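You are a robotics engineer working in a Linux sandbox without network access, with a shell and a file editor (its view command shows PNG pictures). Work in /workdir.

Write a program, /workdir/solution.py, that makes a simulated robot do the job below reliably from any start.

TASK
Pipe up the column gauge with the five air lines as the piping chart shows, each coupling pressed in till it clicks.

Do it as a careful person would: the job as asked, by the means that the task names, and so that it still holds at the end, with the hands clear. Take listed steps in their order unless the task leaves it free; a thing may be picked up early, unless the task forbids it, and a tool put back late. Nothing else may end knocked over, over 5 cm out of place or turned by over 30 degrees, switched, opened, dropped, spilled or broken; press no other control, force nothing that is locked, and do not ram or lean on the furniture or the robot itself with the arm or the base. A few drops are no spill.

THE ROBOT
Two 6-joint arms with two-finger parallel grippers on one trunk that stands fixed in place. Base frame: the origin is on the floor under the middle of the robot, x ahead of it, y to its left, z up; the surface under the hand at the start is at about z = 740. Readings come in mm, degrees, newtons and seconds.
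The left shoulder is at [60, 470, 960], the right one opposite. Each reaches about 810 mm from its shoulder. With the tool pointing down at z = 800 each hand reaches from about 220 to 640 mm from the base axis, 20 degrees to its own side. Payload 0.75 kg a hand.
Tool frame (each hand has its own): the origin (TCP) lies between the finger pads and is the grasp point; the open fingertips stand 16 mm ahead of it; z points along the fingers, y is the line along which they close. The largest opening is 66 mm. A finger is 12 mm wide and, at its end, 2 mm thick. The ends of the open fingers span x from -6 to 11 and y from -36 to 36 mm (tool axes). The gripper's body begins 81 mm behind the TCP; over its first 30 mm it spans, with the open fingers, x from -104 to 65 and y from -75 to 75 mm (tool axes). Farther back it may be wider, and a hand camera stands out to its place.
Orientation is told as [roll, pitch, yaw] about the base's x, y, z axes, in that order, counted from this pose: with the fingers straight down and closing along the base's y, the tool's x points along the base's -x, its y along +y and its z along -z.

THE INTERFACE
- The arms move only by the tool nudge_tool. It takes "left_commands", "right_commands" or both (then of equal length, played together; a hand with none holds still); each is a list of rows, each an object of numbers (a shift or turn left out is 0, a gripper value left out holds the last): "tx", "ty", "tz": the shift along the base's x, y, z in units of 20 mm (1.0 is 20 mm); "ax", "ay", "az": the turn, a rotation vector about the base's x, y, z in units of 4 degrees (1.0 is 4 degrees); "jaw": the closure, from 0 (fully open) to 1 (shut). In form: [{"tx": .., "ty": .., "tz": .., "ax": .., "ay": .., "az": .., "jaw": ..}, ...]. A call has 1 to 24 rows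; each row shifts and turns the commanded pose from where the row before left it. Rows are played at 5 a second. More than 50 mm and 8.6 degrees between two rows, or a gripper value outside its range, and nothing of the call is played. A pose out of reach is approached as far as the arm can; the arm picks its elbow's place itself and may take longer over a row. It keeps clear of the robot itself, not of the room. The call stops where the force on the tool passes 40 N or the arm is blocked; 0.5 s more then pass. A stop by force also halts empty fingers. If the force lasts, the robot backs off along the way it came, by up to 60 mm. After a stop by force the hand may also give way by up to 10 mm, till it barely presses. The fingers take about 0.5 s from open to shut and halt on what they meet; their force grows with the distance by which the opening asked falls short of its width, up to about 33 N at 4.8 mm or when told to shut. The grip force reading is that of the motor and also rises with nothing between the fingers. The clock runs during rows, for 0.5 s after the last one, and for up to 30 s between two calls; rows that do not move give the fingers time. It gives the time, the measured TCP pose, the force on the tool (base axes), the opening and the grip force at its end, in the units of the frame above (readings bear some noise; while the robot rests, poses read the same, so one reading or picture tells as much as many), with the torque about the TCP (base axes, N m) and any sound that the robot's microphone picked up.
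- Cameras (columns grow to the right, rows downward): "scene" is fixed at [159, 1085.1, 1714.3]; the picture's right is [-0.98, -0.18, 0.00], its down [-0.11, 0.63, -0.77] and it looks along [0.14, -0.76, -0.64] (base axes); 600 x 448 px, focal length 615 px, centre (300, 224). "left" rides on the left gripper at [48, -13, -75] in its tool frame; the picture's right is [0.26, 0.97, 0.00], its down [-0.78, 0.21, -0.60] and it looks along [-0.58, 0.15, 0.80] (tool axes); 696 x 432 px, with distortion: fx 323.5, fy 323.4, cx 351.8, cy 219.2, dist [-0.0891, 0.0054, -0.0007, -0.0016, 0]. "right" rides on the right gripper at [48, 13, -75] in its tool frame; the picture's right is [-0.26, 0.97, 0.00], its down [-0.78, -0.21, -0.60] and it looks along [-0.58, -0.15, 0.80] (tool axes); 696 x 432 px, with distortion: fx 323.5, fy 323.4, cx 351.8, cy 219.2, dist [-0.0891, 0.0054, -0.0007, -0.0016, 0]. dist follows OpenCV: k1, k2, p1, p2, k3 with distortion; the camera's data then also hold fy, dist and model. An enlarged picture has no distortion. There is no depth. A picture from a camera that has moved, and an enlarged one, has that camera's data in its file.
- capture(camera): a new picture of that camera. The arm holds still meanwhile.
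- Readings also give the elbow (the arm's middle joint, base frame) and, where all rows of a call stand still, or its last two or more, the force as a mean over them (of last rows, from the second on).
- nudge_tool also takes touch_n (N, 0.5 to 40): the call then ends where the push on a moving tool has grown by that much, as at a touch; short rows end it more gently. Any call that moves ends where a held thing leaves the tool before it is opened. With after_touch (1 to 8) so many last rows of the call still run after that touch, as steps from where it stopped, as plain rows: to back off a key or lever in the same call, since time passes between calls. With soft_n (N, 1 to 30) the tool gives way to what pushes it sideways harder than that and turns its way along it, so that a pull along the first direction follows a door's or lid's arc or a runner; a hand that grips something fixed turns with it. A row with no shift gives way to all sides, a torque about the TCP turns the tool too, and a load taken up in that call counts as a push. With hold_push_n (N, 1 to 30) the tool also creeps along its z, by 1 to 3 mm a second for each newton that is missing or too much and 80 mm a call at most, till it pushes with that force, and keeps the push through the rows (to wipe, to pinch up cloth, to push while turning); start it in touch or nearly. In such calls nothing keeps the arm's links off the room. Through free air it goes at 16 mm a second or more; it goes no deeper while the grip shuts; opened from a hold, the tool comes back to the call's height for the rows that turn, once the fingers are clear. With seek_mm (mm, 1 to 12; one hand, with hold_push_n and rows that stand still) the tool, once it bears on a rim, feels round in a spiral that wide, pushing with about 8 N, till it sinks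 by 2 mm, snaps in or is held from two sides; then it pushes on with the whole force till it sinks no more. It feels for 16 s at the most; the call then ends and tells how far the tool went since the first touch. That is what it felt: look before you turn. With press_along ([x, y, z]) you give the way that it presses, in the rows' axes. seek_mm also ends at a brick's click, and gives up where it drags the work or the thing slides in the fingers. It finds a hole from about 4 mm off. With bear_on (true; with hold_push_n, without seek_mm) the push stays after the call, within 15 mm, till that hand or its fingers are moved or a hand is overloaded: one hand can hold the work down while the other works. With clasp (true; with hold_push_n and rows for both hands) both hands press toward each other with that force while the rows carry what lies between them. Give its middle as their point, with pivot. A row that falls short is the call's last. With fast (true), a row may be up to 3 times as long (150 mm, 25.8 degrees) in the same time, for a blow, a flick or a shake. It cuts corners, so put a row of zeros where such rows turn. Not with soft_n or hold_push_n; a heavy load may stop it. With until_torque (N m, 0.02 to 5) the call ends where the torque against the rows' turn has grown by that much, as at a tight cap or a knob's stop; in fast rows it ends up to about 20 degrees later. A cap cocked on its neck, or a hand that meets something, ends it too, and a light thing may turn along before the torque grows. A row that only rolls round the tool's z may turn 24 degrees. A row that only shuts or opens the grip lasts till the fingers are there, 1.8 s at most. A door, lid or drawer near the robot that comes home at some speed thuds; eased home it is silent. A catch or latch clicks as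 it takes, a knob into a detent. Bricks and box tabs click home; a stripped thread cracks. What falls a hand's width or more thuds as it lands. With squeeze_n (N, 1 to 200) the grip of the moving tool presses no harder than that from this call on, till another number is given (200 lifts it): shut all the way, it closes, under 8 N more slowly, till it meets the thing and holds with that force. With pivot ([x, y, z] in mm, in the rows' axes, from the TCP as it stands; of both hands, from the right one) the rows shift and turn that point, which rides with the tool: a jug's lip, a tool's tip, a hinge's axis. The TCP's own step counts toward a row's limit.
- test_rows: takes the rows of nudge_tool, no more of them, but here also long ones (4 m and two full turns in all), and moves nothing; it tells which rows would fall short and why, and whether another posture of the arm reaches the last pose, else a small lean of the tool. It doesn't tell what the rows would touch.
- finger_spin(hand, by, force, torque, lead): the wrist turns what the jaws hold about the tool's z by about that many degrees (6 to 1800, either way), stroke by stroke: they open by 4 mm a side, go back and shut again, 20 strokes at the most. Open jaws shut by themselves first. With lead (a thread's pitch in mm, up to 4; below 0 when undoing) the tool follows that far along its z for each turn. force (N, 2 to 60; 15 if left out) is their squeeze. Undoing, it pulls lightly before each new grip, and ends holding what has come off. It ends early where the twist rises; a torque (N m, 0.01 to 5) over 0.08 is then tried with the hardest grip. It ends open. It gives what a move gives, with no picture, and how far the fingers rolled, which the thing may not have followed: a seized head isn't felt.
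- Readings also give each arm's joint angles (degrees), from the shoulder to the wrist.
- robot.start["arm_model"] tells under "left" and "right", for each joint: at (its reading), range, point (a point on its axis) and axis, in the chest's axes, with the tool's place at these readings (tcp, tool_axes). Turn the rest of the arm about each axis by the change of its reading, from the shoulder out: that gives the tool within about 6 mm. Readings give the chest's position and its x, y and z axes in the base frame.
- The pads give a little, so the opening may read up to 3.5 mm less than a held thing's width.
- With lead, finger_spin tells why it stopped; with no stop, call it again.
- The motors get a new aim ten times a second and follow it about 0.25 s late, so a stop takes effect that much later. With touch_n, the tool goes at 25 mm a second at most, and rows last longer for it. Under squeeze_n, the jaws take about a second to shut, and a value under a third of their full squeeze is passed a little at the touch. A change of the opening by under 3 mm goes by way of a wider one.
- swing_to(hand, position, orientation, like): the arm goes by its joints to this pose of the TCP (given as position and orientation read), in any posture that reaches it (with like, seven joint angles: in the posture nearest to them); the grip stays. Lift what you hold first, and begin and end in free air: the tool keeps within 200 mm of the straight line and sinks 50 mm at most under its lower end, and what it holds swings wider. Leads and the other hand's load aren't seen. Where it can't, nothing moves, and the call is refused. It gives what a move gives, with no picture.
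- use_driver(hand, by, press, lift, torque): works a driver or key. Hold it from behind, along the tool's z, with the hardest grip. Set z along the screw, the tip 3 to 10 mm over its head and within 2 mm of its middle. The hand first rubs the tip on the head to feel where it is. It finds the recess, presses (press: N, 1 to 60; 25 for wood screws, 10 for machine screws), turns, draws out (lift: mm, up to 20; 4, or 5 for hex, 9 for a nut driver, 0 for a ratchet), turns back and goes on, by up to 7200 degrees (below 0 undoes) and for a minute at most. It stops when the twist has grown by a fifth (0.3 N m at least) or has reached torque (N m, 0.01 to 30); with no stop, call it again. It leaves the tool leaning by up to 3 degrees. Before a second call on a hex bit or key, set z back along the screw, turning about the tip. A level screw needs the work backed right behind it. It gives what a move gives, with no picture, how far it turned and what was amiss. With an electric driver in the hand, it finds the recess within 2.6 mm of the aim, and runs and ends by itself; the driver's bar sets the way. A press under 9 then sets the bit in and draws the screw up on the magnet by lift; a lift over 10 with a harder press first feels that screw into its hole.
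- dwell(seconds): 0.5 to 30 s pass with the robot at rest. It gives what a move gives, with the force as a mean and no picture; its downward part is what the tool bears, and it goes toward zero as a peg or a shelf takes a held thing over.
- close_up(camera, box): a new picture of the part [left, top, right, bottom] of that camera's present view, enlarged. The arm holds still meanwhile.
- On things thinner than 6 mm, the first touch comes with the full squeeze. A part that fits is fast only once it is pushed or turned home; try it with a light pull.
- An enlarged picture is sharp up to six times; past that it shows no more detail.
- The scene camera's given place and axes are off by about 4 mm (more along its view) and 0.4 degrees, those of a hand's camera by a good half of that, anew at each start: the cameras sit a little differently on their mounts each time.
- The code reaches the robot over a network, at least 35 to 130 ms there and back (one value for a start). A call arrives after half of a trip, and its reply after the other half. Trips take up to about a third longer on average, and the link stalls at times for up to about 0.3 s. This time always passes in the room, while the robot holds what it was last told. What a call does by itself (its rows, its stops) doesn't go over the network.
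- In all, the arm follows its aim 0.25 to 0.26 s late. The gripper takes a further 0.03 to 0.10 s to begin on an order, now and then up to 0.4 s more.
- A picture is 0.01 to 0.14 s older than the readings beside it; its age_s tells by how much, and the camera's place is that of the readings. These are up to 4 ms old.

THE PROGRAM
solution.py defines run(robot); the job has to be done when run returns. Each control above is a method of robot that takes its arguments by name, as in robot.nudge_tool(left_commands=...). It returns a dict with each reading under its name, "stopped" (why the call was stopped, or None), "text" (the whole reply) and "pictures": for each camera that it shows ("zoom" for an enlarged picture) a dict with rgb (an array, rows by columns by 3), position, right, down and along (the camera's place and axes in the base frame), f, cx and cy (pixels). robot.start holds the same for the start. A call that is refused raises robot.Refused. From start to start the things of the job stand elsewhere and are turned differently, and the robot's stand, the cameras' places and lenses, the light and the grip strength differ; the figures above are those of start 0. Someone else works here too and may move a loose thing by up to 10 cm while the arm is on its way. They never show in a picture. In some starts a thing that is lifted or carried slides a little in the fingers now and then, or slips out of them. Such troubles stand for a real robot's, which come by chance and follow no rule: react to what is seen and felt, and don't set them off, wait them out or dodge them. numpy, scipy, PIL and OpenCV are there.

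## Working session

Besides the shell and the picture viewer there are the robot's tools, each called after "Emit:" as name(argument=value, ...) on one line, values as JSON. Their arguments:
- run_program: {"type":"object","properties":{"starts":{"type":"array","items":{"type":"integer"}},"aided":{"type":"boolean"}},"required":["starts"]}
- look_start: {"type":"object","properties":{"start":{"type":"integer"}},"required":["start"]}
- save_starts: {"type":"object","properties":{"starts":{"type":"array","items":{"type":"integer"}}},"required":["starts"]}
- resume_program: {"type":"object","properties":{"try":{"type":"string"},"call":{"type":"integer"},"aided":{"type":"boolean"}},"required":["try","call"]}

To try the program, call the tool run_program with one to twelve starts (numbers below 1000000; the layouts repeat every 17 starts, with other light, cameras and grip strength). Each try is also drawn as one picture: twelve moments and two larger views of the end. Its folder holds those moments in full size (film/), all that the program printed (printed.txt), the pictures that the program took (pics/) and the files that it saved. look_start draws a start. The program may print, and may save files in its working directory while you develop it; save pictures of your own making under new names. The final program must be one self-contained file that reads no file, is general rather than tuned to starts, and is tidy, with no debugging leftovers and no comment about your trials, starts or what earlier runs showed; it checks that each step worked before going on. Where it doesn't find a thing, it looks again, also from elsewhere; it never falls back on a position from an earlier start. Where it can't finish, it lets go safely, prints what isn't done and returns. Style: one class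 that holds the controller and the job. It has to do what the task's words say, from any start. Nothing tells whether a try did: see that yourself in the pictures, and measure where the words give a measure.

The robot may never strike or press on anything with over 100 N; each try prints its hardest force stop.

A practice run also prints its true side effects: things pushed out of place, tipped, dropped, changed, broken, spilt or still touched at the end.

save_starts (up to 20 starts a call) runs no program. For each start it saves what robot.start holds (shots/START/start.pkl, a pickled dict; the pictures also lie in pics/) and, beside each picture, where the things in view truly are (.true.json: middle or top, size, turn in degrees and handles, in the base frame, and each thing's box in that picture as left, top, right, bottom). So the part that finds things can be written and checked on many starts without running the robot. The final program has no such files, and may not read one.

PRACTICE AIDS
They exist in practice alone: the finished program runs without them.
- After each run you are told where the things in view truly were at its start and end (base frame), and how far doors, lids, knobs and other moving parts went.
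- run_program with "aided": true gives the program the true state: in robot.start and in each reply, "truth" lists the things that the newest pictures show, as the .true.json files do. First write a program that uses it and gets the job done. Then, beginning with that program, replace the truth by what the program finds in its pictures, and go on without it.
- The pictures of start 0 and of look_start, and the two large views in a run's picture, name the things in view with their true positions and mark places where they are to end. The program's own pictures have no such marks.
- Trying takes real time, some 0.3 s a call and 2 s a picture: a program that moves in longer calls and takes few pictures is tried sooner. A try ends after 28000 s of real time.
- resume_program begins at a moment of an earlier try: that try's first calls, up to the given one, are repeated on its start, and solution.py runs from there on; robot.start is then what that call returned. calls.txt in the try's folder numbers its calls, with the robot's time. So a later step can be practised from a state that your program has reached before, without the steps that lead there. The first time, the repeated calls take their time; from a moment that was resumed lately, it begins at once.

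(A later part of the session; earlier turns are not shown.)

```bash
cd /workdir && ls && wc -l src/*.py solution.py && cat src/a_geometry.py
```

```text
__pycache__
base.py
build.sh
cal0.py
cal1.py
det.py
dev2.py
e1.py
ed.py
fit.py
fp.py
k.py
lab.py
last.sh
mont.py
pics
rep.py
runs
shots
show.sh
solution.py
src
src_v1
st.py
start0
t.py
t2.py
t3.py
tr.py
v
vis0.py
x
   141 src/a_geometry.py
   420 src/b_vision.py
   724 src/c_job.py
    50 src/d_dev.py
  1335 solution.py
  2670 total
"""Pipe up the column gauge: press the ten couplings of five air lines into the ports that the chart names.

Lengths are in mm and angles in degrees, in the base frame unless said otherwise.
"""
from itertools import permutations
from types import SimpleNamespace

import cv2
import numpy as np
from scipy.optimize import least_squares
from scipy.sparse import csr_matrix
from scipy.sparse.csgraph import dijkstra
from scipy.spatial.distance import cdist
from scipy.spatial.transform import Rotation

# The piping chart, and each line's length between the middles of its couplings.
CHART = {"black": ("BLOW", "A"), "blue": ("B", "AIR"), "yellow": ("1", "RING"),
         "red": ("2", "BORE"), "green": ("3", "WIDTH")}
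LINE_LENGTH = {"black": 345, "blue": 363, "yellow": 563, "red": 423, "green": 543}

# The ports are hex nuts in one row; each is given by its distance to the left of port 2.
PORTS = {"BLOW": 417.5, "A": 303, "B": 248.5, "AIR": 120, "1": 60, "2": 0, "3": -60,
         "BORE": -175, "RING": -265, "WIDTH": -355}
LONE_PORTS = {"left": ("BLOW",), "right": ("BORE", "RING", "WIDTH")}      # far from their neighbours

TABLE_Z = 740
NUT_Z = TABLE_Z + 42
CARRY_Z = TABLE_Z + 130
BLOCK_FRONT, TABLE_FRONT = -33, -290     # ahead of the row of ports

# A coupling: brass nose, steel sleeve, coloured collar. Its frame has z toward the nose.
HALF_LENGTH, RADIUS, NOSE_RADIUS, NOSE_LENGTH, SLEEVE_END = 21.5, 7, 3.4, 13, 25
LYING_Z = TABLE_Z + RADIUS

# A coupling is gripped this far behind its middle, with the fingers leaning toward its nose, so that
# the hand's camera sees both the nose and the port while it is pressed in.
GRIP_BACK, GRIP_LEAN = 8, 33
NOMINAL_HOLD = np.array([7.0, 0, 15]), Rotation.from_euler("y", 90 - GRIP_LEAN, degrees=True).as_matrix()
FINGER_CORNER = np.array([11.0, 0, 16])          # the lowest point of the fingers while they press
GRIP_PUSH = 13                                   # N; beyond this a coupling may slide in the grip
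FULL_OPENING, LOOK_OPENING, PICK_OPENING, SNUG_OPENING, HOSE_OPENING = 66, 36, 19, 15, 6.5

SIDE, OTHER = {"left": 1, "right": -1}, {"left": "right", "right": "left"}
HAND_LENGTH = 199.7                                         # from the wrist to the TCP
JOINT_STIFFNESS = np.array([200, 240, 160, 90, 90, 30])     # N m per radian, from the shoulder out
UP = np.array([0, 0, 1.0])
STAR = np.r_[np.eye(3), -np.eye(3)]


def unit(v):
    return v / np.linalg.norm(v, axis=-1, keepdims=True)


def norm(v):
    return float(np.linalg.norm(v))


def wrap(angle):
    return (angle + 180) % 360 - 180


def ramp(x, zero, one):
    return np.clip((x - zero) / (one - zero), 0, 1)


def turn(vector):
    return cv2.Rodrigues(np.radians(np.asarray(vector, float)))[0]


def turn_of(axes):
    return np.degrees(Rotation.from_matrix(axes).as_rotvec())


def level(yaw):
    return np.array([np.cos(np.radians(yaw)), np.sin(np.radians(yaw)), 0])


def bearing(v):
    return float(np.degrees(np.arctan2(v[1], v[0])))


def row_of(shift, swing):
    """A shift and a turn as a row of nudge_tool."""
    return dict(zip(("tx", "ty", "tz", "ax", "ay", "az"), np.r_[shift / 20, swing / 4].tolist()))


def tool_axes(yaw, lean):
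    """Tool axes with level fingers: x points toward yaw, and z leans that way from straight down."""
    a, s, c = level(yaw), np.sin(np.radians(lean)), np.cos(np.radians(lean))
    return np.array([c * a + s * UP, [a[1], -a[0], 0], s * a - c * UP]).T


def yaw_and_lean(axes):
    yaw = bearing([-axes[1, 1], axes[0, 1]])
    return yaw, float(np.degrees(np.arctan2(axes[:, 2] @ level(yaw), -axes[2, 2])))


def grip_point(centre, yaw, lean):
    """Where the TCP stands when the fingertips touch the table on both sides of a lying coupling."""
    axes = tool_axes(yaw, lean)
    drop = -min(axes[2] @ [x, 0, 16] for x in (-6, 11))
    return centre - GRIP_BACK * level(yaw) - axes[:, 2] * (drop - RADIUS) / -axes[2, 2]


def shoulder(hand):
    return np.array([60, 470 * SIDE[hand], 960.0])


def posture(hand, tcp, axes):
    """The wrist's reach and its three joint angles at a pose, or None if the arm can't take it."""
    wrist = tcp - HAND_LENGTH * axes[:, 2] - shoulder(hand)
    reach, upper, fore = norm(wrist), 306, 300
    corners = tcp + HAND @ axes.T
    if not 190 < reach < 594 or np.any((corners[:, 0] < 182) & (corners[:, 2] < 885)):
        return None
    slope = np.degrees(np.arctan2(np.hypot(wrist[0], wrist[1]), wrist[2]))
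    lift = slope - np.degrees(np.arccos((upper**2 + reach**2 - fore**2) / (2 * upper * reach))) - 11.3
    pitch = slope + np.degrees(np.arccos((fore**2 + reach**2 - upper**2) / (2 * fore * reach)))
    m = (turn([0, 0, bearing(wrist)]) @ turn([0, pitch, 0])).T @ axes
    roll, spin = bearing(m[:, 2]), bearing([-m[2, 0], m[2, 1]])
    bend = np.degrees(np.arccos(np.clip(m[2, 2], -1, 1)))
    if lift > 62 or bend > 118 or max(abs(roll), abs(spin)) > 171:
        return None
    return SimpleNamespace(reach=reach, roll=roll, bend=bend, spin=spin)


def finger_points(opening, side):
    return np.array([(x, side * (opening / 2 + y), z)
                     for z, back, front, thick in ((16, -6, 11, 2), (-10, -12, 17, 9), (-35, -19, 24, 15), (-60, -25, 32, 20))
                     for x in (back, front) for y in (0, thick)])


def hand_points(opening):
    """Corners of the fingers, the rail and the camera housings, in the tool frame."""
    half = np.array([(22, 75, -81), (-22, 75, -81), (22, 75, -110), (-22, 75, -110), (22, 45, -81), (-22, 45, -81),
                     (-104, 25, -100), (-112, 25, -135), (-62, 25, -118), (66, 24, -82), (56, 24, -68)])
    half = np.r_[half, finger_points(opening, 1)]
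    return np.r_[half, half * [1, -1, 1]]


HAND = hand_points(25)
```

```bash
cd /workdir && cat src/b_vision.py
```

```text
# ---------------------------------------------------------------------------------------------- pictures

def make_view(picture):
    u, _, vt = np.linalg.svd(np.array([picture["right"], picture["down"], picture["along"]], float).T)
    return SimpleNamespace(rgb=picture["rgb"], p=np.array(picture["position"], float), R=u @ vt,
                           f=np.array([picture["f"], picture.get("fy", picture["f"])]),
                           c=np.array([picture["cx"], picture["cy"]]) - 0.5,
                           dist=np.array(picture.get("dist", np.zeros(5)), float))


def project(view, points):
    q = (points - view.p) @ view.R
    depth = np.maximum(q[..., 2], 1.0)
    x, y = q[..., 0] / depth, q[..., 1] / depth
    k1, k2, p1, p2, k3 = view.dist
    r = np.minimum(x * x + y * y, 3.0)
    g = 1 + r * (k1 + r * (k2 + r * k3))
    return np.stack([x * g + 2 * p1 * x * y + p2 * (r + 2 * x * x),
                     y * g + p1 * (r + 2 * y * y) + 2 * p2 * x * y], -1) * view.f + view.c


def rays(view, pixels):
    """Rays of unit depth through pixels of an enlarged picture."""
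    q = (np.array(pixels, float).reshape(-1, 2) - view.c) / view.f
    return np.c_[q, np.ones(len(q))] @ view.R.T


def inside(view, pixels, margin=1):
    size = np.array(view.rgb.shape[1::-1])
    return np.all((pixels > margin) & (pixels < size - 1 - margin), -1)


def sample(image, pixels):
    grid = pixels.reshape(-1, pixels.shape[-2], 2).astype(np.float32)
    parts = [cv2.remap(image, grid[i:i + 30000], None, cv2.INTER_LINEAR, borderMode=cv2.BORDER_REPLICATE)
             for i in range(0, len(grid), 30000)]
    return np.concatenate(parts).reshape(pixels.shape[:-1] + image.shape[2:])


def tints(rgb, seen):
    """How well each pixel fits each colour, with the table taken as white."""
    pixels = rgb[seen][::7]
    pale = pixels[np.ptp(pixels, axis=1) < 0.3 * pixels.mean(1) + 5]
    white = np.full(3, 200.0)
    if len(pale) > 20:
        white = np.median(pale[pale.mean(1) >= 0.7 * np.percentile(pale.mean(1), 95)], 0) + 1
    hue, sat, val = cv2.cvtColor((rgb / white).astype(np.float32), cv2.COLOR_RGB2HSV).transpose(2, 0, 1)
    sat = sat * val / (val + 0.04)
    maps = {name: ramp(np.abs(wrap(hue - middle)), width + 8, width - 4) * ramp(sat, 0.18, 0.38)
            for name, middle, width in (("red", 0, 22), ("yellow", 45, 17), ("green", 138, 35), ("blue", 216, 22))}
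    maps["brass"] = ramp(np.abs(hue - 43), 27, 17) * ramp(sat, 0.12, 0.32)
    maps["grey"] = ramp(sat, 0.4, 0.2)
    maps["black"] = maps["grey"] * ramp(val, 0.58, 0.4)
    maps["value"] = val
    return {name: (m * seen).astype(np.float32) for name, m in maps.items()}


def top_view(view, z):
    """The picture laid out on a level plane, 1 mm a pixel, x along the rows; the fingers are left out."""
    height, width = view.rgb.shape[:2]
    corners = rays(view, [(u, v) for u in (0, width) for v in (0, height)])
    corners = corners[:, :2] * (view.p[2] - z) / np.maximum(-corners[:, 2:], 1e-3)
    low, high = view.p[:2] + np.clip([corners.min(0) - 10, corners.max(0) + 10], -550, 550)
    y, x = np.meshgrid(np.arange(low[1], high[1] + 30), np.arange(low[0], high[0] + 30))
    pixels = project(view, np.dstack([x, y, np.full(x.shape, z)]))
    free = np.ones((height, width), np.uint8)
    for finger in view.fingers:
        outline = cv2.convexHull(np.clip(project(view, finger), -20000, 20000).astype(np.int32))
        cv2.fillConvexPoly(free, outline, 0)
    seen = inside(view, pixels) & (sample(free, pixels) > 0)
    seen[[0, -1]] = seen[:, [0, -1]] = False
    scale = view.f[0] * -view.R[2, 2] / (view.p[2] - z)
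    rgb = sample(cv2.GaussianBlur(view.rgb, (0, 0), max(0.35 * scale, 0.3)), pixels).astype(np.float32)
    maps = tints(rgb, seen)
    top = SimpleNamespace(corner=low, z=z, eye=view.p, seen=seen, maps=maps, hoses=hose_maps(maps))
    top.rgb = rgb * seen[..., None]  #D
    return top


def peaks(score, least, apart):
    found = np.argwhere((score > least) & (score >= cv2.dilate(score, np.ones((apart, apart)))))
    return found[np.argsort(-score[tuple(found.T)])]


def find_nuts(top):
    """The middles of brass rings of a nut's size."""
    radius = np.hypot(*np.mgrid[-21:22, -21:22])

    def ring(inner, outer):
        kernel = ((radius >= inner) & (radius <= outer)).astype(np.float32)
        return cv2.filter2D(top.maps["brass"], -1, kernel / kernel.sum())

    score = ring(5.5, 8.2)**2 * (1 - ring(0, 3)) * np.clip(1 - 2 * ring(17, 21), 0, 1)
    score = cv2.GaussianBlur(score, (0, 0), 1)
    nuts = []
    for i, j in peaks(score, 0.3, 25)[:14]:
        w = np.maximum(cv2.getRectSubPix(score, (7, 7), (float(j), float(i))) - 0.6 * score[i, j], 0)
        nuts.append(np.r_[top.corner + [i, j] + np.array([w.sum(1), w.sum(0)]) @ np.arange(-3, 4) / w.sum(), top.z])
    return nuts


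def match_row(nuts):
    """Pairs (index of a nut, port) for the placing of the row of ports that explains the most nuts."""
    names, marks = list(PORTS), np.array(list(PORTS.values()))
    spots = np.array([nut[1] + 1j * nut[0] for nut in nuts])
    best, pairs = 0, []
    for i, j in np.ndindex(len(spots), len(spots)):
        for a, b in zip(*np.triu_indices(len(marks), 1)):
            scale = (spots[i] - spots[j]) / (marks[a] - marks[b])
            if abs(scale - 1) < 0.25:
                miss = np.abs(spots[:, None] - spots[i] - scale * (marks - marks[a]))
                score = np.exp(-(miss.min(0) / 9)**2).sum()
                if score > best:
                    best, pairs = score, [(k, names[m.argmin()]) for k, m in enumerate(miss) if m.min() < 22]
    return pairs


def patch(along, across):
    return np.array([(a, b) for a in along for b in across], float)


# Parts of a lying coupling and of what lies round it: height over its axis, points along and across it.
PARTS = {"collar": (7, patch((-19, -15, -11, -7), (-4.5, -1.5, 1.5, 4.5))),
         "sleeve": (6, patch((-0.5, 2.5, 5.5), (-4, -2, 0, 2, 4))),
         "nose": (3, patch((13, 15, 17, 19), (-1.5, 0, 1.5))),
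         "hose": (0, patch((-26, -29, -32), (0,))),
         "round nose": (0, np.r_[patch((11, 14, 17, 20, 23), (-8, 8)), patch((28,), (-6, -3, 0, 3, 6))]),
         "beside collar": (0, patch((-18, -14, -10, -6), (-11.5, 11.5))),
         "beside hose": (0, patch((-29, -33), (-7, 7)))}


def coupling_score(top, colour, poses):
    """How much each pose (x, y, yaw) looks like a lying coupling of this colour, from 0 to 1."""
    c, s = np.cos(np.radians(poses[:, 2:])), np.sin(np.radians(poses[:, 2:]))
    eye = (top.eye[:2] - poses[0, :2]) / (top.eye[2] - top.z)
    x, y = poses[:, :1] - top.corner[0], poses[:, 1:2] - top.corner[1]

    def at(name, part):
        height, points = PARTS[part]
        a, b = points[:, 0] - height * (eye[0] * c + eye[1] * s), points[:, 1]
        return sample(top.maps[name], np.stack([y + a * s + b * c, x + a * c - b * s], -1))

    def mean(name, part):
        return at(name, part).mean(1)

    sleeve, stray = at("grey", "sleeve").reshape(-1, 3, 5).mean(1), at("brass", "round nose")
    terms = [mean(colour, "collar")**1.5, (sleeve.min(1) + sleeve.mean(1)) / 2,
             0.15 + 0.85 * mean("brass", "nose"), 1 - 0.3 * stray.max(1) - 0.6 * stray.mean(1)]
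    if colour == "black":
        dark = mean("value", "collar") + 0.02
        flanks, behind = (at("value", part).reshape(len(poses), -1, 2).mean(1) for part in ("beside collar", "beside hose"))
        terms += [ramp(mean("value", "sleeve") / dark, 1.1, 1.7), ramp(flanks.max(1) / dark, 1.1, 2.2),
                  0.25 + 0.75 * ramp(behind.mean(1) / (mean("value", "hose") + 0.02), 1.05, 1.7),
                  0.5 + 0.5 * ramp(behind.min(1) / dark, 1.0, 1.5)]
    else:
        terms += [1 - 0.9 * mean(colour, "beside collar"), 0.5 + 0.5 * mean(colour, "hose"),
                  1 - 0.7 * mean(colour, "beside hose")]
    return np.prod(terms, 0)


def find_couplings(top, colour):
    """Lying couplings of one colour, searched for round each blob that may be a collar."""
    blobs = cv2.GaussianBlur(top.maps[colour], (0, 0), 3.5) - 0.8 * cv2.GaussianBlur(top.maps[colour], (0, 0), 10)
    found = []
    for collar in peaks(blobs, 0.25, 9)[:40] + top.corner:
        trials = np.mgrid[-3:4:3, -3:4:3, 0:360:10].reshape(3, -1).T.astype(float)
        for step in (1.5, 0.7, 0):
            yaws = np.radians(trials[:, 2])
            poses = trials + np.c_[collar + 12.5 * np.c_[np.cos(yaws), np.sin(yaws)], 0 * yaws]
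            score = coupling_score(top, colour, poses)
            if score.max() < 0.08:
                break
            trials = trials[score.argmax()] + step * np.mgrid[-2:3, -2:3, -6:7:3].reshape(3, -1).T
        if score.max() > 0.22:
            pose = poses[score > 0.95 * score.max()].mean(0)
            found.append(SimpleNamespace(colour=colour, p=np.r_[pose[:2], top.z], yaw=wrap(pose[2]), score=score.max()))
    return found


def hose_maps(maps):
    """How well each pixel fits each line's hose; black has to be a thin dark ridge, which a shadow is not."""
    value = maps["value"]
    ridge = cv2.morphologyEx(value, cv2.MORPH_CLOSE, np.ones((17, 17)))
    hoses = {colour: maps[colour] for colour in CHART}
    hoses["black"] = (maps["grey"] * ramp(value / (ridge + 0.01), 0.5, 0.3) * (value > 0)).astype(np.float32)
    return hoses


def find_strands(top):
    """Points on the hoses and collars, by colour, 2 mm apart; specks are left out."""
    strands = {}
    for colour, fit in top.hoses.items():
        _, labels, stats, _ = cv2.connectedComponentsWithStats((fit > 0.6).astype(np.uint8))
        kept = (fit > 0.6) & (stats[labels, cv2.CC_STAT_AREA] > 60)
        strands[colour] = 2 * np.argwhere(kept[::2, ::2]) + top.corner
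    return strands


def join_tops(tops, corner, shape, colours):
    """One map of the hoses from several top views, each shifted till these lines agree with the earlier views."""
    whole = SimpleNamespace(corner=corner, hoses={colour: np.zeros(shape, np.float32) for colour in CHART})
    remoteness = np.full(shape, np.inf)
    whole.rgb = np.zeros(shape + (3,), np.float32)  #D
    for top in tops:
        def placed(image):
            x, y = top.corner - corner
            return cv2.warpAffine(image.astype(np.float32), np.array([[1, 0, y], [0, 1, x]]), shape[::-1])

        def overlap(old, new):
            return np.maximum(cv2.matchTemplate(np.pad(old.astype(np.float32), 14), placed(new), cv2.TM_CCORR), 0)

        common, old, new = np.zeros((3, 29, 29))
        for colour in colours:
            common += overlap(whole.hoses[colour], top.hoses[colour])
            old += overlap(whole.hoses[colour]**2, top.seen)
            new += overlap(remoteness < np.inf, top.hoses[colour]**2)
        shifts = np.mgrid[-14:15, -14:15].reshape(2, -1).T
        top.shift = shifts[np.argmax((common / (np.sqrt(old * new) + 100)).ravel() - 4e-4 * np.sum(shifts**2, 1))]
        top.corner = top.corner + top.shift
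        rows, columns = np.indices(shape)
        distance = np.hypot(rows + corner[0] - top.eye[0] - 100, columns + corner[1] - top.eye[1])
        better = (distance < remoteness) & (cv2.erode(placed(top.seen), np.ones((7, 7))) > 0.9)
        remoteness[better] = distance[better]
        for colour in CHART:
            whole.hoses[colour][better] = placed(top.hoses[colour])[better]
        whole.rgb[better] = placed(top.rgb)[better]  #D
    return whole


def trace_hose(whole, first, second):
    """The course of the hose between two lying couplings: the way that keeps best to its colour."""
    fit = cv2.GaussianBlur(whole.hoses[first.colour], (0, 0), 0.8)
    cost, index = (1 + 12 * (1 - fit)**2).ravel(), np.arange(fit.size).reshape(fit.shape)
    a = np.tile(index[1:-1, 1:-1].ravel(), 4)
    b = a + np.repeat([1, fit.shape[1], fit.shape[1] - 1, fit.shape[1] + 1], len(a) // 4)
    graph = csr_matrix(((cost[a] + cost[b]) * np.repeat([1, 1, 1.41, 1.41], len(a) // 4), (a, b)), (fit.size, fit.size))
    start, node = (index[tuple(np.clip((end.p - 17 * level(end.yaw))[:2] - whole.corner, 1, np.array(fit.shape) - 2).astype(int))]
                   for end in (first, second))
    before = dijkstra(graph, False, start, return_predecessors=True)[1]
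    nodes = []
    while node >= 0:
        nodes.append(node)
        node = before[node]
    return np.c_[np.unravel_index(nodes, fit.shape)]


def find_crossings(whole, courses, loose):
    """Pairs (upper, lower) of crossing lines: the course of the lower one shows the upper one's colour."""
    found = []
    for upper, lower in permutations(courses, 2):
        course = courses[lower]
        own, other = (whole.hoses[colour][tuple(course.T)] for colour in (lower, upper))
        cover = (other * (1 - own)) * (cdist(course, courses[upper]).min(1) < 3)
        for end in loose[upper]:
            body = (end.p + np.arange(-18, 10, 3)[:, None] * level(end.yaw))[:, :2] - whole.corner
            cover = np.maximum(cover, 0.5 * (1 - own) * (cdist(course, body).min(1) < 5))
        if np.convolve(cover, np.ones(7)).max() > 1:
            found.append((upper, lower))
    return found


def clearance(strands, colour, centre, yaw):
    """How far to the side of a coupling's axis other lines keep, along the stretch where the fingers grip it."""
    points = np.concatenate([p for c, p in strands.items() if c != colour]) - centre[:2]
    along, across = points @ level(yaw)[:2], np.abs(points @ level(yaw + 90)[:2])
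    return np.sort(np.r_[across[np.abs(along + GRIP_BACK + 1) < 12], [30] * 3])[2]


def clutter(strands, colour, centre, reach):
    """How much of other lines lies round a place; a hose across it gives about 1."""
    points = np.concatenate([p for c, p in strands.items() if c != colour]) - centre[:2]
    return np.sum(np.hypot(*points.T) < reach) / (2 * reach)


# ---------------------------------------------------------------------------------------------- edge fits
# An outline is a list of curves (points, outward directions, whether the edge is one of brass).

def arc(radius, z, first, last, count):
    angles = np.linspace(first, last, count)
    return np.c_[radius * np.cos(angles), radius * np.sin(angles), np.full(count, z)]


def nut_outline(eye):
    """The upper and side edges of a port's nut and the rim of its socket; the origin is the top's middle."""
    corners = np.concatenate([arc(r, z, 0, 5 * np.pi / 3, 6) for r, z in ((9.2, 0), (10.4, -0.65), (10.4, -7.2))])
    toward = unit(eye)
    right = unit(np.cross(UP, toward) + [1e-6, 0, 0])
    flat = (corners - eye) @ np.array([right, np.cross(toward, right)]).T / -((corners - eye) @ toward)[:, None]
    hull = cv2.convexHull((flat * 1000).astype(np.float32), returnPoints=False)[:, 0]
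    rim = arc(4.6, 0.26, 0, 2 * np.pi * 39 / 40, 40)
    curves = [(rim, -rim, True)]
    for i, j in zip(hull, np.roll(hull, -1)):
        length = norm(flat[i] - flat[j]) * norm(eye)
        if length >= 2.5 and min(i, j) < 12:
            points = corners[i] + np.linspace(0.7 / length, 1 - 0.7 / length, int(length / 0.8))[:, None] * (corners[j] - corners[i])
            curves.append((points, points + 3.6 * UP, True))
    return curves


def coupling_outline(eye):
    """The flanks of nose, sleeve and collar, and the near halves of the rims between them."""
    facing, distance = np.arctan2(eye[1], eye[0]), np.hypot(eye[0], eye[1])
    curves = []
    for radius, first, last, brass in ((NOSE_RADIUS, 1.45, NOSE_LENGTH - 3, True), (RADIUS, NOSE_LENGTH + 1, SLEEVE_END - 0.5, False),
                                       (RADIUS, SLEEVE_END + 1, 2 * HALF_LENGTH - 2.2, False)):
        for side in (-1, 1):
            angle = facing + side * np.arccos(radius / max(distance, radius))
            points = arc(radius, 0, angle, angle, 1) + (HALF_LENGTH - np.arange(first, last, 0.6))[:, None] * UP
            curves.append((points, points * [1, 1, 0], brass))
    for radius, back, span, count in ((NOSE_RADIUS - 0.95, 0, 1.1, 9), (RADIUS - 0.5, NOSE_LENGTH, 1.2, 24), (RADIUS, SLEEVE_END, 1.3, 26)):
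        points = arc(radius, HALF_LENGTH - back, facing - span, facing + span, count)
        curves.append((points, UP + 0 * points, back == 0))
    return curves


def edge_points(view, outline, p, R):
    """An outline's points, their pixels, their outward normals in the picture, and which are brass."""
    curves = outline((view.p - p) @ R)
    points, outward = (np.concatenate([curve[k] for curve in curves]) for k in (0, 1))
    along = np.concatenate([np.gradient(curve[0], axis=0) for curve in curves])
    brass = np.concatenate([[curve[2]] * len(curve[0]) for curve in curves])
    pixels = project(view, p + points @ R.T)
    tangent, out = (project(view, p + (points + 0.01 * unit(d)) @ R.T) - pixels for d in (along, outward))
    normals = unit(np.c_[tangent[:, 1], -tangent[:, 0]])
    return points, pixels, normals * np.sign(np.sum(normals * out, 1))[:, None], brass


def log_channels(view, blur):
    logs = np.log(view.rgb.astype(np.float32) + 25)
    return cv2.GaussianBlur(np.dstack([logs, logs[..., 0] - logs[..., 2]]), (0, 0), blur)


def edge_strength(step, brass):
    return np.where(brass, -step[..., 3], np.sqrt(np.mean(step[..., :3]**2, -1)))


def search_outline(view, outline, poses, span):
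    """Of these poses, each shifted across the picture by up to span, the one that lies best on edges."""
    scale = view.f[0] / ((poses[0][0] - view.p) @ view.R[:, 2])
    blur = max(0.3 * scale, 1.0)
    channels = log_channels(view, blur) * np.float32(2.5 * blur)
    gx, gy = cv2.Sobel(channels, -1, 1, 0, scale=1 / 8), cv2.Sobel(channels, -1, 0, 1, scale=1 / 8)
    steps = np.arange(-span * scale, span * scale + 1, 1.5 * blur)
    shifts = np.stack(np.meshgrid(steps, steps), -1).reshape(-1, 2)
    best = (-np.inf,)
    for p, R in poses:
        _, pixels, normals, brass = (a[::2] for a in edge_points(view, outline, p, R))
        pixels = pixels + shifts[:, None]
        strength = edge_strength(sample(gx, pixels) * normals[:, :1] + sample(gy, pixels) * normals[:, 1:], brass)
        score = (np.tanh(strength / 0.35) * inside(view, pixels)) @ (1 + brass) / (1 + brass).sum()
        if score.max() > best[0]:
            ray = rays(view, project(view, p) + shifts[score.argmax()])[0]
            best = (score.max(), view.p + ray * ((p - view.p) @ view.R[:, 2]), R)
    return best[1:]


def fit_outline(view, outline, start, leeway):
    """Pull an outline onto the picture's edges. Gives its pose and the share of it that lies on edges."""
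    p, R = start
    leeway = np.array(leeway, float)
    scale = view.f[0] / ((p - view.p) @ view.R[:, 2])
    channels = log_channels(view, 0.9)
    for reach in (1.2, 0.8, 0.5, 0.3, 0.3):
        points, pixels, normals, brass = edge_points(view, outline, p, R)
        width = max(reach * scale, 2.5)
        offsets = np.arange(-np.ceil(width) - 2, np.ceil(width) + 2.1, 0.5)
        sideways = 0.15 * scale * np.c_[-normals[:, 1], normals[:, 0]]
        profile = np.mean([sample(channels, (pixels + k * sideways)[:, None] + offsets[:, None] * normals[:, None])
                           for k in range(-2, 3)], 0)
        strength, offsets = edge_strength(profile[:, 4:] - profile[:, :-4], brass[:, None]), offsets[2:-2]
        peak = np.pad((strength[:, 1:-1] >= strength[:, :-2]) & (strength[:, 1:-1] > strength[:, 2:]), ((0, 0), (1, 1)))
        merit = peak * np.minimum(strength, 0.25 + 0.2 * strength) * np.exp(-0.5 * (offsets / width)**2)
        k, i = np.arange(len(points)), np.clip(merit.argmax(1), 1, len(offsets) - 2)
        before, top, after = strength[k, i - 1], strength[k, i], strength[k, i + 1]
        goals = pixels + normals * (offsets[i] + 0.25 * peak[k, i] * (before - after) / np.minimum(before - 2 * top + after, -1e-6))[:, None]
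        trust = ramp(top, 0.02, 0.12) * peak[k, i] * inside(view, pixels)
        for step in range(5):
            misses = np.array([np.sum((project(view, p + R @ x[:3] + points @ (R @ turn(x[3:])).T) - goals) * normals, 1)
                               for x in np.r_[np.zeros((1, 6)), 0.01 * np.eye(6)]]) / scale
            miss, slopes = misses[0], (misses[1:] - misses[0]) / 0.01
            weight = trust / (1 + (miss / max(reach / (2 + step), 0.07, 0.7 / scale))**2)**2 / max(0.12, 1.2 / scale)**2
            drift = np.r_[(p - start[0]) @ R, turn_of(start[1].T @ R)]
            x = -np.linalg.solve((slopes * weight) @ slopes.T + np.diag(leeway**-2), slopes @ (weight * miss) + drift / leeway**2)
            p, R = p + R @ x[:3], R @ turn(x[3:])
    good = (np.abs(miss) < max(0.12, 1 / scale)) & (trust > 0.3)
    fit = SimpleNamespace(p=p, R=R, share=good.sum() / max(inside(view, pixels).sum(), 0.6 * len(good)))
    fit.pixels, fit.good = pixels, good  #D
    return fit


def best_fit(view, outline, groups, span, leeway):
    """Search and fit from each group of poses, and keep the fit that lies best on the edges."""
    fits = [fit_outline(view, outline, search_outline(view, outline, poses, span), leeway) for poses in groups]
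    fit = max(fits, key=lambda fit: fit.share)
    dbg_fit(view, fit)  #D
    return fit


def fit_coupling(view, groups, span):
    return best_fit(view, coupling_outline, groups, span, (10, 10, 10, 8, 8, 0.01))


def fit_lying(view, end, depths, span):
    """Improve a lying coupling's place and yaw, which may be off by these depths. False if it doesn't fit."""
    groups = [[(end.p + depth * unit(end.p - view.p), np.array([level(yaw + 90), UP, level(yaw)]).T)
               for yaw in end.yaw + np.array([-4, 0, 4])] for depth in depths]
    fit = fit_coupling(view, groups, span)
    dbg("   fit %.2f" % fit.share, fit.p - end.p, wrap(bearing(fit.R[:, 2]) - end.yaw))  #D
    good = fit.share > (0.75 if abs(fit.p[2] - end.p[2]) > max(depths) + 1 else 0.55)
    if good:
        end.p, end.yaw = fit.p, bearing(fit.R[:, 2])
    return good


def fit_nut(view, place, axes, span):
    depths = np.linspace(-span, span, 3 * int(span / 10 + 1)).reshape(3, -1)
    groups = [[(place + depth * unit(place - view.p), axes) for depth in group] for group in depths]
    return best_fit(view, nut_outline, groups, span, (10, 10, 10, 6, 6, 10))
```

```bash
cd /workdir && sed -n 1,380p src/c_job.py
```

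```text
class GaugePiper:
    """Drives the two arms and does the job."""

    def __init__(self, robot):
        self.robot = robot
        self.reading = robot.start
        self.lens, self.mount = {}, {}
        for hand in SIDE:
            self.lens[hand] = make_view(robot.start["pictures"][hand])
            tcp, axes = self.pose(hand)
            self.mount[hand] = (self.lens[hand].p - tcp) @ axes, axes.T @ self.lens[hand].R
        self.row_origin, self.row_axes = None, np.eye(3)
        self.camera_error = {hand: np.zeros(6) for hand in SIDE}    # turn and shift, high over the table
        self.port_offsets = {hand: {} for hand in SIDE}             # port -> where the hand found it instead
        self.loose, self.strands, self.crossings = {}, {}, []
        self.seated = {}                                            # port -> colour
        self.unlatched = []                                         # ports whose coupling never clicked
        self.missed_grips, self.missed_ports = [], []
        self.held = NOMINAL_HOLD
        self.clicked = False

    # ------------------------------------------------------------------------------------------ moving

    def call(self, name, **arguments):
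        reply = getattr(self.robot, name)(**arguments)
        if "left_position" in reply:
            self.reading = reply
        self.clicked |= any(word in str(reply.get("heard", "")) for word in ("snap", "click"))
        dbg_call(self, name, arguments, reply)  #D
        return reply

    def pose(self, hand):
        turned = Rotation.from_euler("xyz", self.reading[hand + "_orientation"], degrees=True).as_matrix()
        return np.array(self.reading[hand + "_position"], float), turned @ np.diag([-1.0, 1, -1])

    def opening(self, hand):
        return self.reading[hand + "_grip_width"]

    def holds(self, hand):
        return 9 < self.opening(hand) < 14.2

    def play(self, paths, step=40, opening=None, rest=0, **options):
        """Move hands through poses, counted from where they are measured to be. False if stopped."""
        rows = {}
        for hand, path in paths.items():
            rows[hand] = []
            for (p, R), (q, S) in zip([self.pose(hand)] + path, path):
                shift, swing = q - p, turn_of(S @ R.T)
                count = int(np.ceil(max(norm(shift) / step, norm(swing) / 8.4, 1)))
                rows[hand] += [row_of(shift / count, swing / count)] * count
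        count = max(map(len, rows.values())) + rest
        jaw = {} if opening is None else {"jaw": 1 - opening / FULL_OPENING}
        for first in range(0, count, 24):
            commands = {hand + "_commands": [{**row, **jaw} for row in (own + [{}] * (count - len(own)))[first:first + 24]]
                        for hand, own in rows.items()}
            if self.call("nudge_tool", **commands, **options)["stopped"]:
                return False
        return True

    def move(self, hand, tcp, axes=None, **options):
        return self.play({hand: [(tcp, self.pose(hand)[1] if axes is None else axes)]}, **options)

    def shift(self, hand, by, **options):
        return self.move(hand, self.pose(hand)[0] + by, **options)

    def set_fingers(self, hand, opening):
        self.call("nudge_tool", **{hand + "_commands": [{"jaw": 1 - opening / FULL_OPENING}]})

    def felt(self, hand, *rows):
        """The mean force on the tool once it has come to rest after these rows."""
        reply = self.call("nudge_tool", **{hand + "_commands": [*rows, {}, {}, {}]})
        return np.array(reply.get(hand + "_mean force", reply[hand + "_contact_force"]), float)

    def bear(self, hand, point, force, wanted):
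        """Change the force on a point of the tool toward a wanted one, by flexing the soft joints."""
        tcp, axes = self.pose(hand)
        base, elbow, wrist = shoulder(hand), np.array(self.reading[hand + "_elbow"]), tcp - HAND_LENGTH * axes[:, 2]
        across = unit(np.cross(UP, wrist - base))
        joints = np.array([UP, across, across, unit(wrist - elbow), unit(np.cross(wrist - elbow, axes[:, 2])), axes[:, 2]])
        pivots = np.array([base, base, elbow, wrist, wrist, wrist])
        flex = np.cross(joints, tcp + axes @ point - pivots) @ (force - wanted) * 0.8e-3 / JOINT_STIFFNESS
        shift, swing = flex @ np.cross(joints, tcp - pivots), np.degrees(flex @ joints)
        share = 8 / max(norm(shift), 8)
        return self.felt(hand, row_of(share * shift, share * swing))

    def come_down(self, hand, tcp, axes, heights, within=0.8, **options):
        """Lower the tool over a point in stages; each stage makes up for what the soft joints left."""
        for height in heights:
            if not self.move(hand, tcp + height * UP, axes, step=12, **options):
                return False
        for _ in range(4):
            miss = tcp + heights[-1] * UP - self.pose(hand)[0]
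            if norm(miss[:2]) < within and abs(miss[2]) < 3:
                break
            if not self.move(hand, self.pose(hand)[0] + miss * [1, 1, 0.5], axes, **options):
                break
        dbg("   down miss", tcp + heights[-1] * UP - self.pose(hand)[0], _)  #D
        return norm((tcp - self.pose(hand)[0])[:2]) < 4

    def route(self, hand, tcp, yaw, lean, tether=None):
        """The shortest way to a pose that suits the wrist; the hand turns upright if it has to."""
        start, axes = self.pose(hand)
        yaw0, lean0 = yaw_and_lean(axes)
        hubs = []
        for share in (0, 0.5, 1):
            out = (start + share * (tcp - start) - shoulder(hand)) * [1, 1, 0]
            hub = shoulder(hand) + unit(out) * np.clip(norm(out), 290, 500)
            hub[2] = max(start[2] + share * (tcp[2] - start[2]), CARRY_Z)
            if self.row_origin is not None:
                hub -= self.row_axes[:, 0] * max(self.from_row(hub)[0] + 110, 0)
            hubs.append(hub)
        best = (np.inf, None)
        for swing in (wrap(yaw - yaw0), wrap(yaw - yaw0) - np.copysign(360, wrap(yaw - yaw0))):
            ways = [[]] + [[(*hub, yaw0, 0), (*hub, yaw0 + swing, 0)] for hub in hubs]
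            ways += [[(*hubs[0], yaw0, 0), (*hubs[2], yaw0 + swing, 0)]]
            for way in ways:
                corners = np.array([(*start, yaw0, lean0), *way, (*tcp, yaw0 + swing, lean)])
                steps = np.concatenate([np.linspace(a, b, 2 + int(max(norm(b[:3] - a[:3]) / 35, norm(b[3:] - a[3:]) / 8)))[1:]
                                        for a, b in zip(corners, corners[1:])])
                path = [(s[:3], tool_axes(*s[3:])) for s in steps]
                best = min(best, (self.route_cost(hand, path, tether), path), key=lambda pair: pair[0])
        if best[0] > 100: dbg("   route cost", best[0], len(best[1]))  #D
        return best[1]

    def route_cost(self, hand, path, tether):
        cost, before = len(path), None
        for tcp, axes in path:
            now = posture(hand, tcp, axes)
            if now is None:
                cost += 200
                continue
            if before and max(abs(now.roll - before.roll), abs(now.spin - before.spin)) > 50:
                cost += 1000
            cost += 0.5 * max(18 - now.bend, 0) + 300 * self.collides(tcp, axes)
            if tether:
                cost += max(norm(tcp - tether[0]) - tether[1], 0)
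            before = now
        return cost

    def travel(self, hand, tcp, yaw, lean, tether=None, **options):
        done = self.play({hand: self.route(hand, tcp, yaw, lean, tether)}, rest=1, **options)
        p, R = self.pose(hand)
        if not done or norm(p - tcp) > 30 or self.reading[hand + "_joint angles"][5] < 0: dbg("   travel", done, p - tcp, turn_of(R @ tool_axes(yaw, lean).T), self.reading[hand + "_joint angles"])  #D
        return done and norm(p - tcp) < 45 and norm(turn_of(R @ tool_axes(yaw, lean).T)) < 10

    def rise(self, hand, z=CARRY_Z, **options):
        tcp = self.pose(hand)[0]
        return tcp[2] > z - 10 or self.shift(hand, (z - tcp[2]) * UP, **{"step": 20, **options})

    def park(self, hand):
        self.travel(hand, np.array([300, 430 * SIDE[hand], 1080]), 180, 0)

    # ------------------------------------------------------------------------------------------ looking

    def picture(self, hand, box, error=np.zeros(6)):
        """An enlarged picture, with the tool's pose and the fingers as they stand in it."""
        view = make_view(self.call("close_up", camera=hand, box=[float(b) for b in box])["pictures"]["zoom"])
        offset, mounted = self.mount[hand]
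        view.tcp = view.p - view.R @ mounted.T @ offset + error[3:]
        view.R = turn(error[:3]) @ view.R
        view.axes = view.R @ mounted.T
        view.p = view.tcp + view.axes @ offset
        view.fingers = [view.tcp + finger_points(self.opening(hand), side) @ view.axes.T for side in (1, -1)]
        return view

    def picture_of(self, hand, points):
        lens, (tcp, axes), (offset, mounted) = self.lens[hand], self.pose(hand), self.mount[hand]
        lens.p, lens.R = tcp + axes @ offset, axes @ mounted
        pixels, size = project(lens, points), np.array(lens.rgb.shape[1::-1])
        half = size / 2 * np.clip(1.12 * np.max(np.ptp(pixels, axis=0) / size), 1 / 6, 0.98)
        middle = np.clip((pixels.min(0) + pixels.max(0)) / 2, half, size - half)
        return self.picture(hand, np.r_[middle - half, middle + half])

    def look_down(self, x, y, apart=270):
        """Pictures of a strip across the table, from both hands, in the part of the view clear of the fingers."""
        paths = {}
        for hand, side in SIDE.items():
            eye = np.array([np.clip(x - 170, 215, 390), y + side * apart, TABLE_Z + 430])
            tilt = 22.5 + bearing([eye[2] - TABLE_Z, x - eye[0]])
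            offset, mounted = self.mount[hand]
            axes = turn(-self.camera_error[hand][:3]) @ turn([0, -tilt, 0]) @ np.array([[0, 1, 0], [1, 0, 0], [0, 0, -1]]) @ mounted.T
            tcp = eye - axes @ offset
            paths[hand] = self.route(hand, tcp, *yaw_and_lean(axes))[:-1] + [(tcp, axes)]
        self.play(paths, opening=0, rest=3)
        height, width = self.lens["left"].rgb.shape[:2]
        return [(hand, self.picture(hand, [left * width, 0, (left + 0.475) * width, 0.475 * height], self.camera_error[hand]))
                for hand in SIDE for left in (0.07, 0.455)]

    def find_ports(self):
        """Place the row of ports and, with it, learn how each hand's camera is off."""
        sightings = {hand: [] for hand in SIDE}
        for attempt, (x, y, apart) in enumerate(((520, 0, 230), (620, 0, 230), (570, 0, 330), (440, 0, 230), (700, 0, 180))):
            for hand, view in self.look_down(x, y, apart):
                sightings[hand] += [(view, nut) for nut in find_nuts(top_view(view, NUT_Z))]
            matched = {hand: [(*seen[k], port) for k, port in match_row([nut for _, nut in seen])] for hand, seen in sightings.items()}
            if min(len({port for _, _, port in found}) for found in matched.values()) < (6 if attempt < 2 else 4):
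                continue

            def misses(x):
                errors = x[3:].reshape(2, 6)
                terms = [x[2:3] / 2, (errors / [3.5, 3.5, 3.5, 6, 6, 6]).ravel()]
                for error, found in zip(errors, matched.values()):
                    for view, nut, port in found:
                        eye = view.tcp + error[3:] + turn(error[:3]) @ (view.p - view.tcp)
                        ray = turn(error[:3]) @ (nut - view.p)
                        spot = eye + ray * (NUT_Z - eye[2]) / ray[2]
                        terms.append((spot - PORTS[port] * level(x[2] + 90))[:2] / 2 - x[:2] / 2)
                return np.concatenate(terms)

            first = np.median([nut[:2] - [0, PORTS[port]] for found in matched.values() for _, nut, port in found], 0)
            fit = least_squares(misses, np.r_[first, np.zeros(13)], loss="soft_l1")
            dbg("ROW", fit.x, [len(f) for f in matched.values()], np.median(np.abs(fit.fun[13:])), np.abs(fit.fun[:13]).max())  #D
            if np.median(np.abs(fit.fun[13:])) < 2 and np.abs(fit.fun[:13]).max() < 3.5:
                self.row_origin, self.row_axes = np.r_[fit.x[:2], NUT_Z], turn([0, 0, fit.x[2]])
                self.camera_error = dict(zip(SIDE, fit.x[3:].reshape(2, 6)))
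                return True
        return False

    def free_ports(self, colour):
        return [port for port in CHART[colour] if port not in self.seated]

    def survey(self, again=0):
        """Find the loose couplings and the hoses; each time it is done again, from somewhat elsewhere."""
        nudge = 35 * np.array([np.sin(2.4 * again), 2 * np.sin(1.3 * again)])
        tops = [top_view(view, LYING_Z) for ahead in (-85, -225)
                for _, view in self.look_down(*(self.row_origin[:2] + [ahead, 30] + nudge))]
        self.read_table(tops)

    def read_table(self, tops):
        untouched = [colour for colour in CHART if len(self.free_ports(colour)) == 2]
        whole = join_tops(tops, self.row_origin[:2] + [-320, -600], (290, 1240), untouched)
        found = []
        for top in tops:
            for colour in filter(self.free_ports, CHART):
                for end in find_couplings(top, colour):
                    end.score *= 1 - 0.3 * ramp(norm((end.p - top.eye)[:2]), 250, 500)
                    found.append(end)
        self.loose = {colour: [] for colour in CHART}
        for end in sorted(found, key=lambda end: -end.score * 0.5**len(self.misses_at(end))):
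            x, y, _ = self.from_row(end.p)
            if (TABLE_FRONT - 20 < x < BLOCK_FRONT + 10 and abs(y - 20) < 600
                    and len(self.loose[end.colour]) < len(self.free_ports(end.colour))
                    and all(norm(end.p - other.p) > (35 if other.colour == end.colour else 9) for other in self.ends())):
                self.loose[end.colour].append(end)
        courses = {colour: trace_hose(whole, *ends) for colour, ends in self.loose.items() if len(ends) == 2}
        self.crossings = find_crossings(whole, courses, self.loose)
        self.strands = find_strands(whole)
        for colour, course in courses.items():
            self.strands[colour] = self.strands[colour][cdist(self.strands[colour], course + whole.corner).min(1) < 7]
        for end in self.ends():
            body = end.p[:2] + patch(range(-20, 10, 2), (-6, -2, 2, 6)) @ turn([0, 0, -end.yaw])[:2, :2]
            self.strands[end.colour] = np.r_[self.strands[end.colour], body]
        for end in self.ends():
            end.clearance = clearance(self.strands, end.colour, end.p, end.yaw)
        dbg_survey(self, whole, tops)  #D

    def ends(self):
        return [end for ends in self.loose.values() for end in ends]

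    def misses_at(self, end):
        """The hands that have failed to take this coupling where it lies."""
        return [hand for colour, p, hand in self.missed_grips if colour == end.colour and norm(p - end.p) < 30]

    # ------------------------------------------------------------------------------------------ planning

    def port(self, name):
        return self.row_origin + PORTS[name] * self.row_axes[:, 1]

    def from_row(self, points):
        return (points - self.row_origin) @ self.row_axes

    def collides(self, tcp, axes):
        """Whether the hand would meet the blocks, a seated coupling or what stands behind the ports."""
        if self.row_origin is None:
            return False
        x, y, z = self.from_row(tcp + HAND @ axes.T).T
        tops = np.select([x > 70, x > 32, x > BLOCK_FRONT - 6], [250, 75, 2], -np.inf)
        tops[(np.abs(y - 30) > 430) & (x < 70)] = -np.inf
        for port in self.seated:
            tops[np.hypot(x, y - PORTS[port]) < 20] = 34
        return bool(np.any(z < tops))

    def plan_grip(self, hand, centre, yaw, leans=(GRIP_LEAN,)):
        """How this hand can grip a lying coupling, or None."""
        for lean in leans:
            for skew in (0, 6, -6, 12, -12):
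                tcp, axes = grip_point(centre, yaw + skew, lean), tool_axes(yaw + skew, lean)
                low, high = posture(hand, tcp, axes), posture(hand, tcp + 90 * UP, axes)
                if low and high and abs(low.spin - high.spin) < 50 and not self.collides(tcp, axes):
                    cost = abs(skew) + 0.4 * max(low.reach - 560, 0) + max(15 - min(low.bend, high.bend), 0)
                    return SimpleNamespace(skew=skew, lean=lean, cost=cost)
        return None

    def plan_plug(self, hand, port):
        """The tool's yaw for pressing a coupling into this port and how far ahead the hand lines up, or None."""
        best = None
        for azimuth in range(-60, 61, 5):
            yaw = bearing(self.row_axes[:, 0]) + 180 + azimuth
            axes = tool_axes(yaw, GRIP_LEAN - 90)
            tcp = self.port(port) + 28 * UP - 10 * level(yaw + 180)
            there = posture(hand, tcp, axes)
            for ahead in (130, 100, 70):
                before = posture(hand, tcp + 50 * UP - ahead * self.row_axes[:, 0], axes)
                if there and before and before.reach > 230 and abs(there.spin - before.spin) < 60 and not self.collides(tcp, axes):
                    cost = (0.15 * abs(azimuth) + 0.6 * max(38 - there.bend, 0) + 0.5 * max(20 - before.bend, 0)
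                            + 0.3 * max(there.reach - 550, 0) + 0.5 * max(abs(there.spin) - 155, 0) + 0.1 * (130 - ahead)
                            + 12 * sum(miss[:2] == (port, hand) and abs(wrap(miss[2] - yaw)) < 15 for miss in self.missed_ports))
                    if best is None or cost < best.cost:
                        best = SimpleNamespace(yaw=yaw, ahead=ahead, cost=cost)
                    break
        return best

    def readiness(self, centre, yaw, ports, plugs):
        """The cost of taking a coupling from such a place straight to one of these ports; inf if no hand can."""
        costs = [np.inf]
        for hand in SIDE:
            ways = [plugs[hand, port].cost for port in ports if plugs[hand, port]]
            grip = ways and self.plan_grip(hand, centre, yaw)
            if grip:
                costs.append(grip.cost + min(ways))
        return min(costs)

    def spots(self):
        """Places on the table, well away from its edges and from the blocks."""
        return [self.row_origin + self.row_axes @ [x, y, LYING_Z - NUT_Z]
                for x in range(TABLE_FRONT + 45, -100, 35) for y in range(-490, 531, 40)]

    def plan_drag(self, hand, far, port, far_port, plugs):
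        """Where the first end has to be carried on its way, so that the far end comes to lie well: (cost, place)."""
        length = LINE_LENGTH[far.colour]
        best = (np.inf, None)
        if norm((far.p - self.port(port))[:2]) < length - 60:
            best = (min(self.readiness(far.p, far.yaw, [far_port], plugs), 45), None)
            if best[0] < 35:
                return 0, None
        span = np.sqrt(length**2 - (CARRY_Z - LYING_Z)**2)
        for spot in self.spots():
            pull = norm(far.p - spot) - span
            lands, yaw = spot + span * unit(far.p - spot), bearing(far.p - spot)
            if pull < 20 or norm((lands - self.port(port))[:2]) > length - 90 or self.from_row(lands)[0] > -85:
                continue
            way = spot + (CARRY_Z - LYING_Z) * UP
            if 8 + pull / 25 < best[0] and posture(hand, way, tool_axes(yaw + 180, 0)):
                cost = (8 + pull / 25 + 0.5 * self.readiness(lands, yaw, [far_port], plugs)
                        + 4 * min(clutter(self.strands, far.colour, lands, 30), 4) + 0.03 * max(self.from_row(way)[0] + 170, 0))
                best = min(best, (cost, SimpleNamespace(p=way, yaw=yaw + 180)), key=lambda pair: pair[0])
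        return best

    def plan_lay_down(self, hand, end, lean, plugs):
        """A clear place to which this hand can move a coupling and from which it can be plugged: (cost, place)."""
        free = self.free_ports(end.colour)
        tether = self.tether(end.colour)
        others = [other.p for other in self.loose[end.colour] if other is not end]
        source = tether[0] if tether else others[0] if others else end.p - 300 * level(end.yaw)
        best = (np.inf, None)
        for spot in self.spots():
            cost = norm(spot - end.p) / 40 + 0.05 * max(min(norm(spot - self.port(port)) for port in free) - 200, 0)
            if cost > best[0] or norm(spot - end.p) < 45 or tether and norm(spot - source) > tether[1] - 30:
                continue
            for twist in (0, 40, -40, 80, -80):
                yaw = bearing(spot - source) + twist
                grip = self.plan_grip(hand, spot, yaw, (lean,))
                if grip and not grip.skew:
                    total = (cost + abs(twist) / 10 + grip.cost + self.readiness(spot, yaw, free, plugs)
                             + 8 * min(clutter(self.strands, end.colour, spot, 35), 6))
                    best = min(best, (total, SimpleNamespace(p=spot, yaw=yaw)), key=lambda pair: pair[0])
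        return best

    def tether(self, colour):
        """The seated end of a line and how far from it the other end may be carried, or None."""
        for port in CHART[colour]:
            if port in self.seated:
                return self.port(port) + 30 * UP, LINE_LENGTH[colour] - 50
        return None

    def trouble(self, hand, end):
        """How badly a coupling lies: among other lines, poorly seen, or missed before."""
        misses = self.misses_at(end)
```

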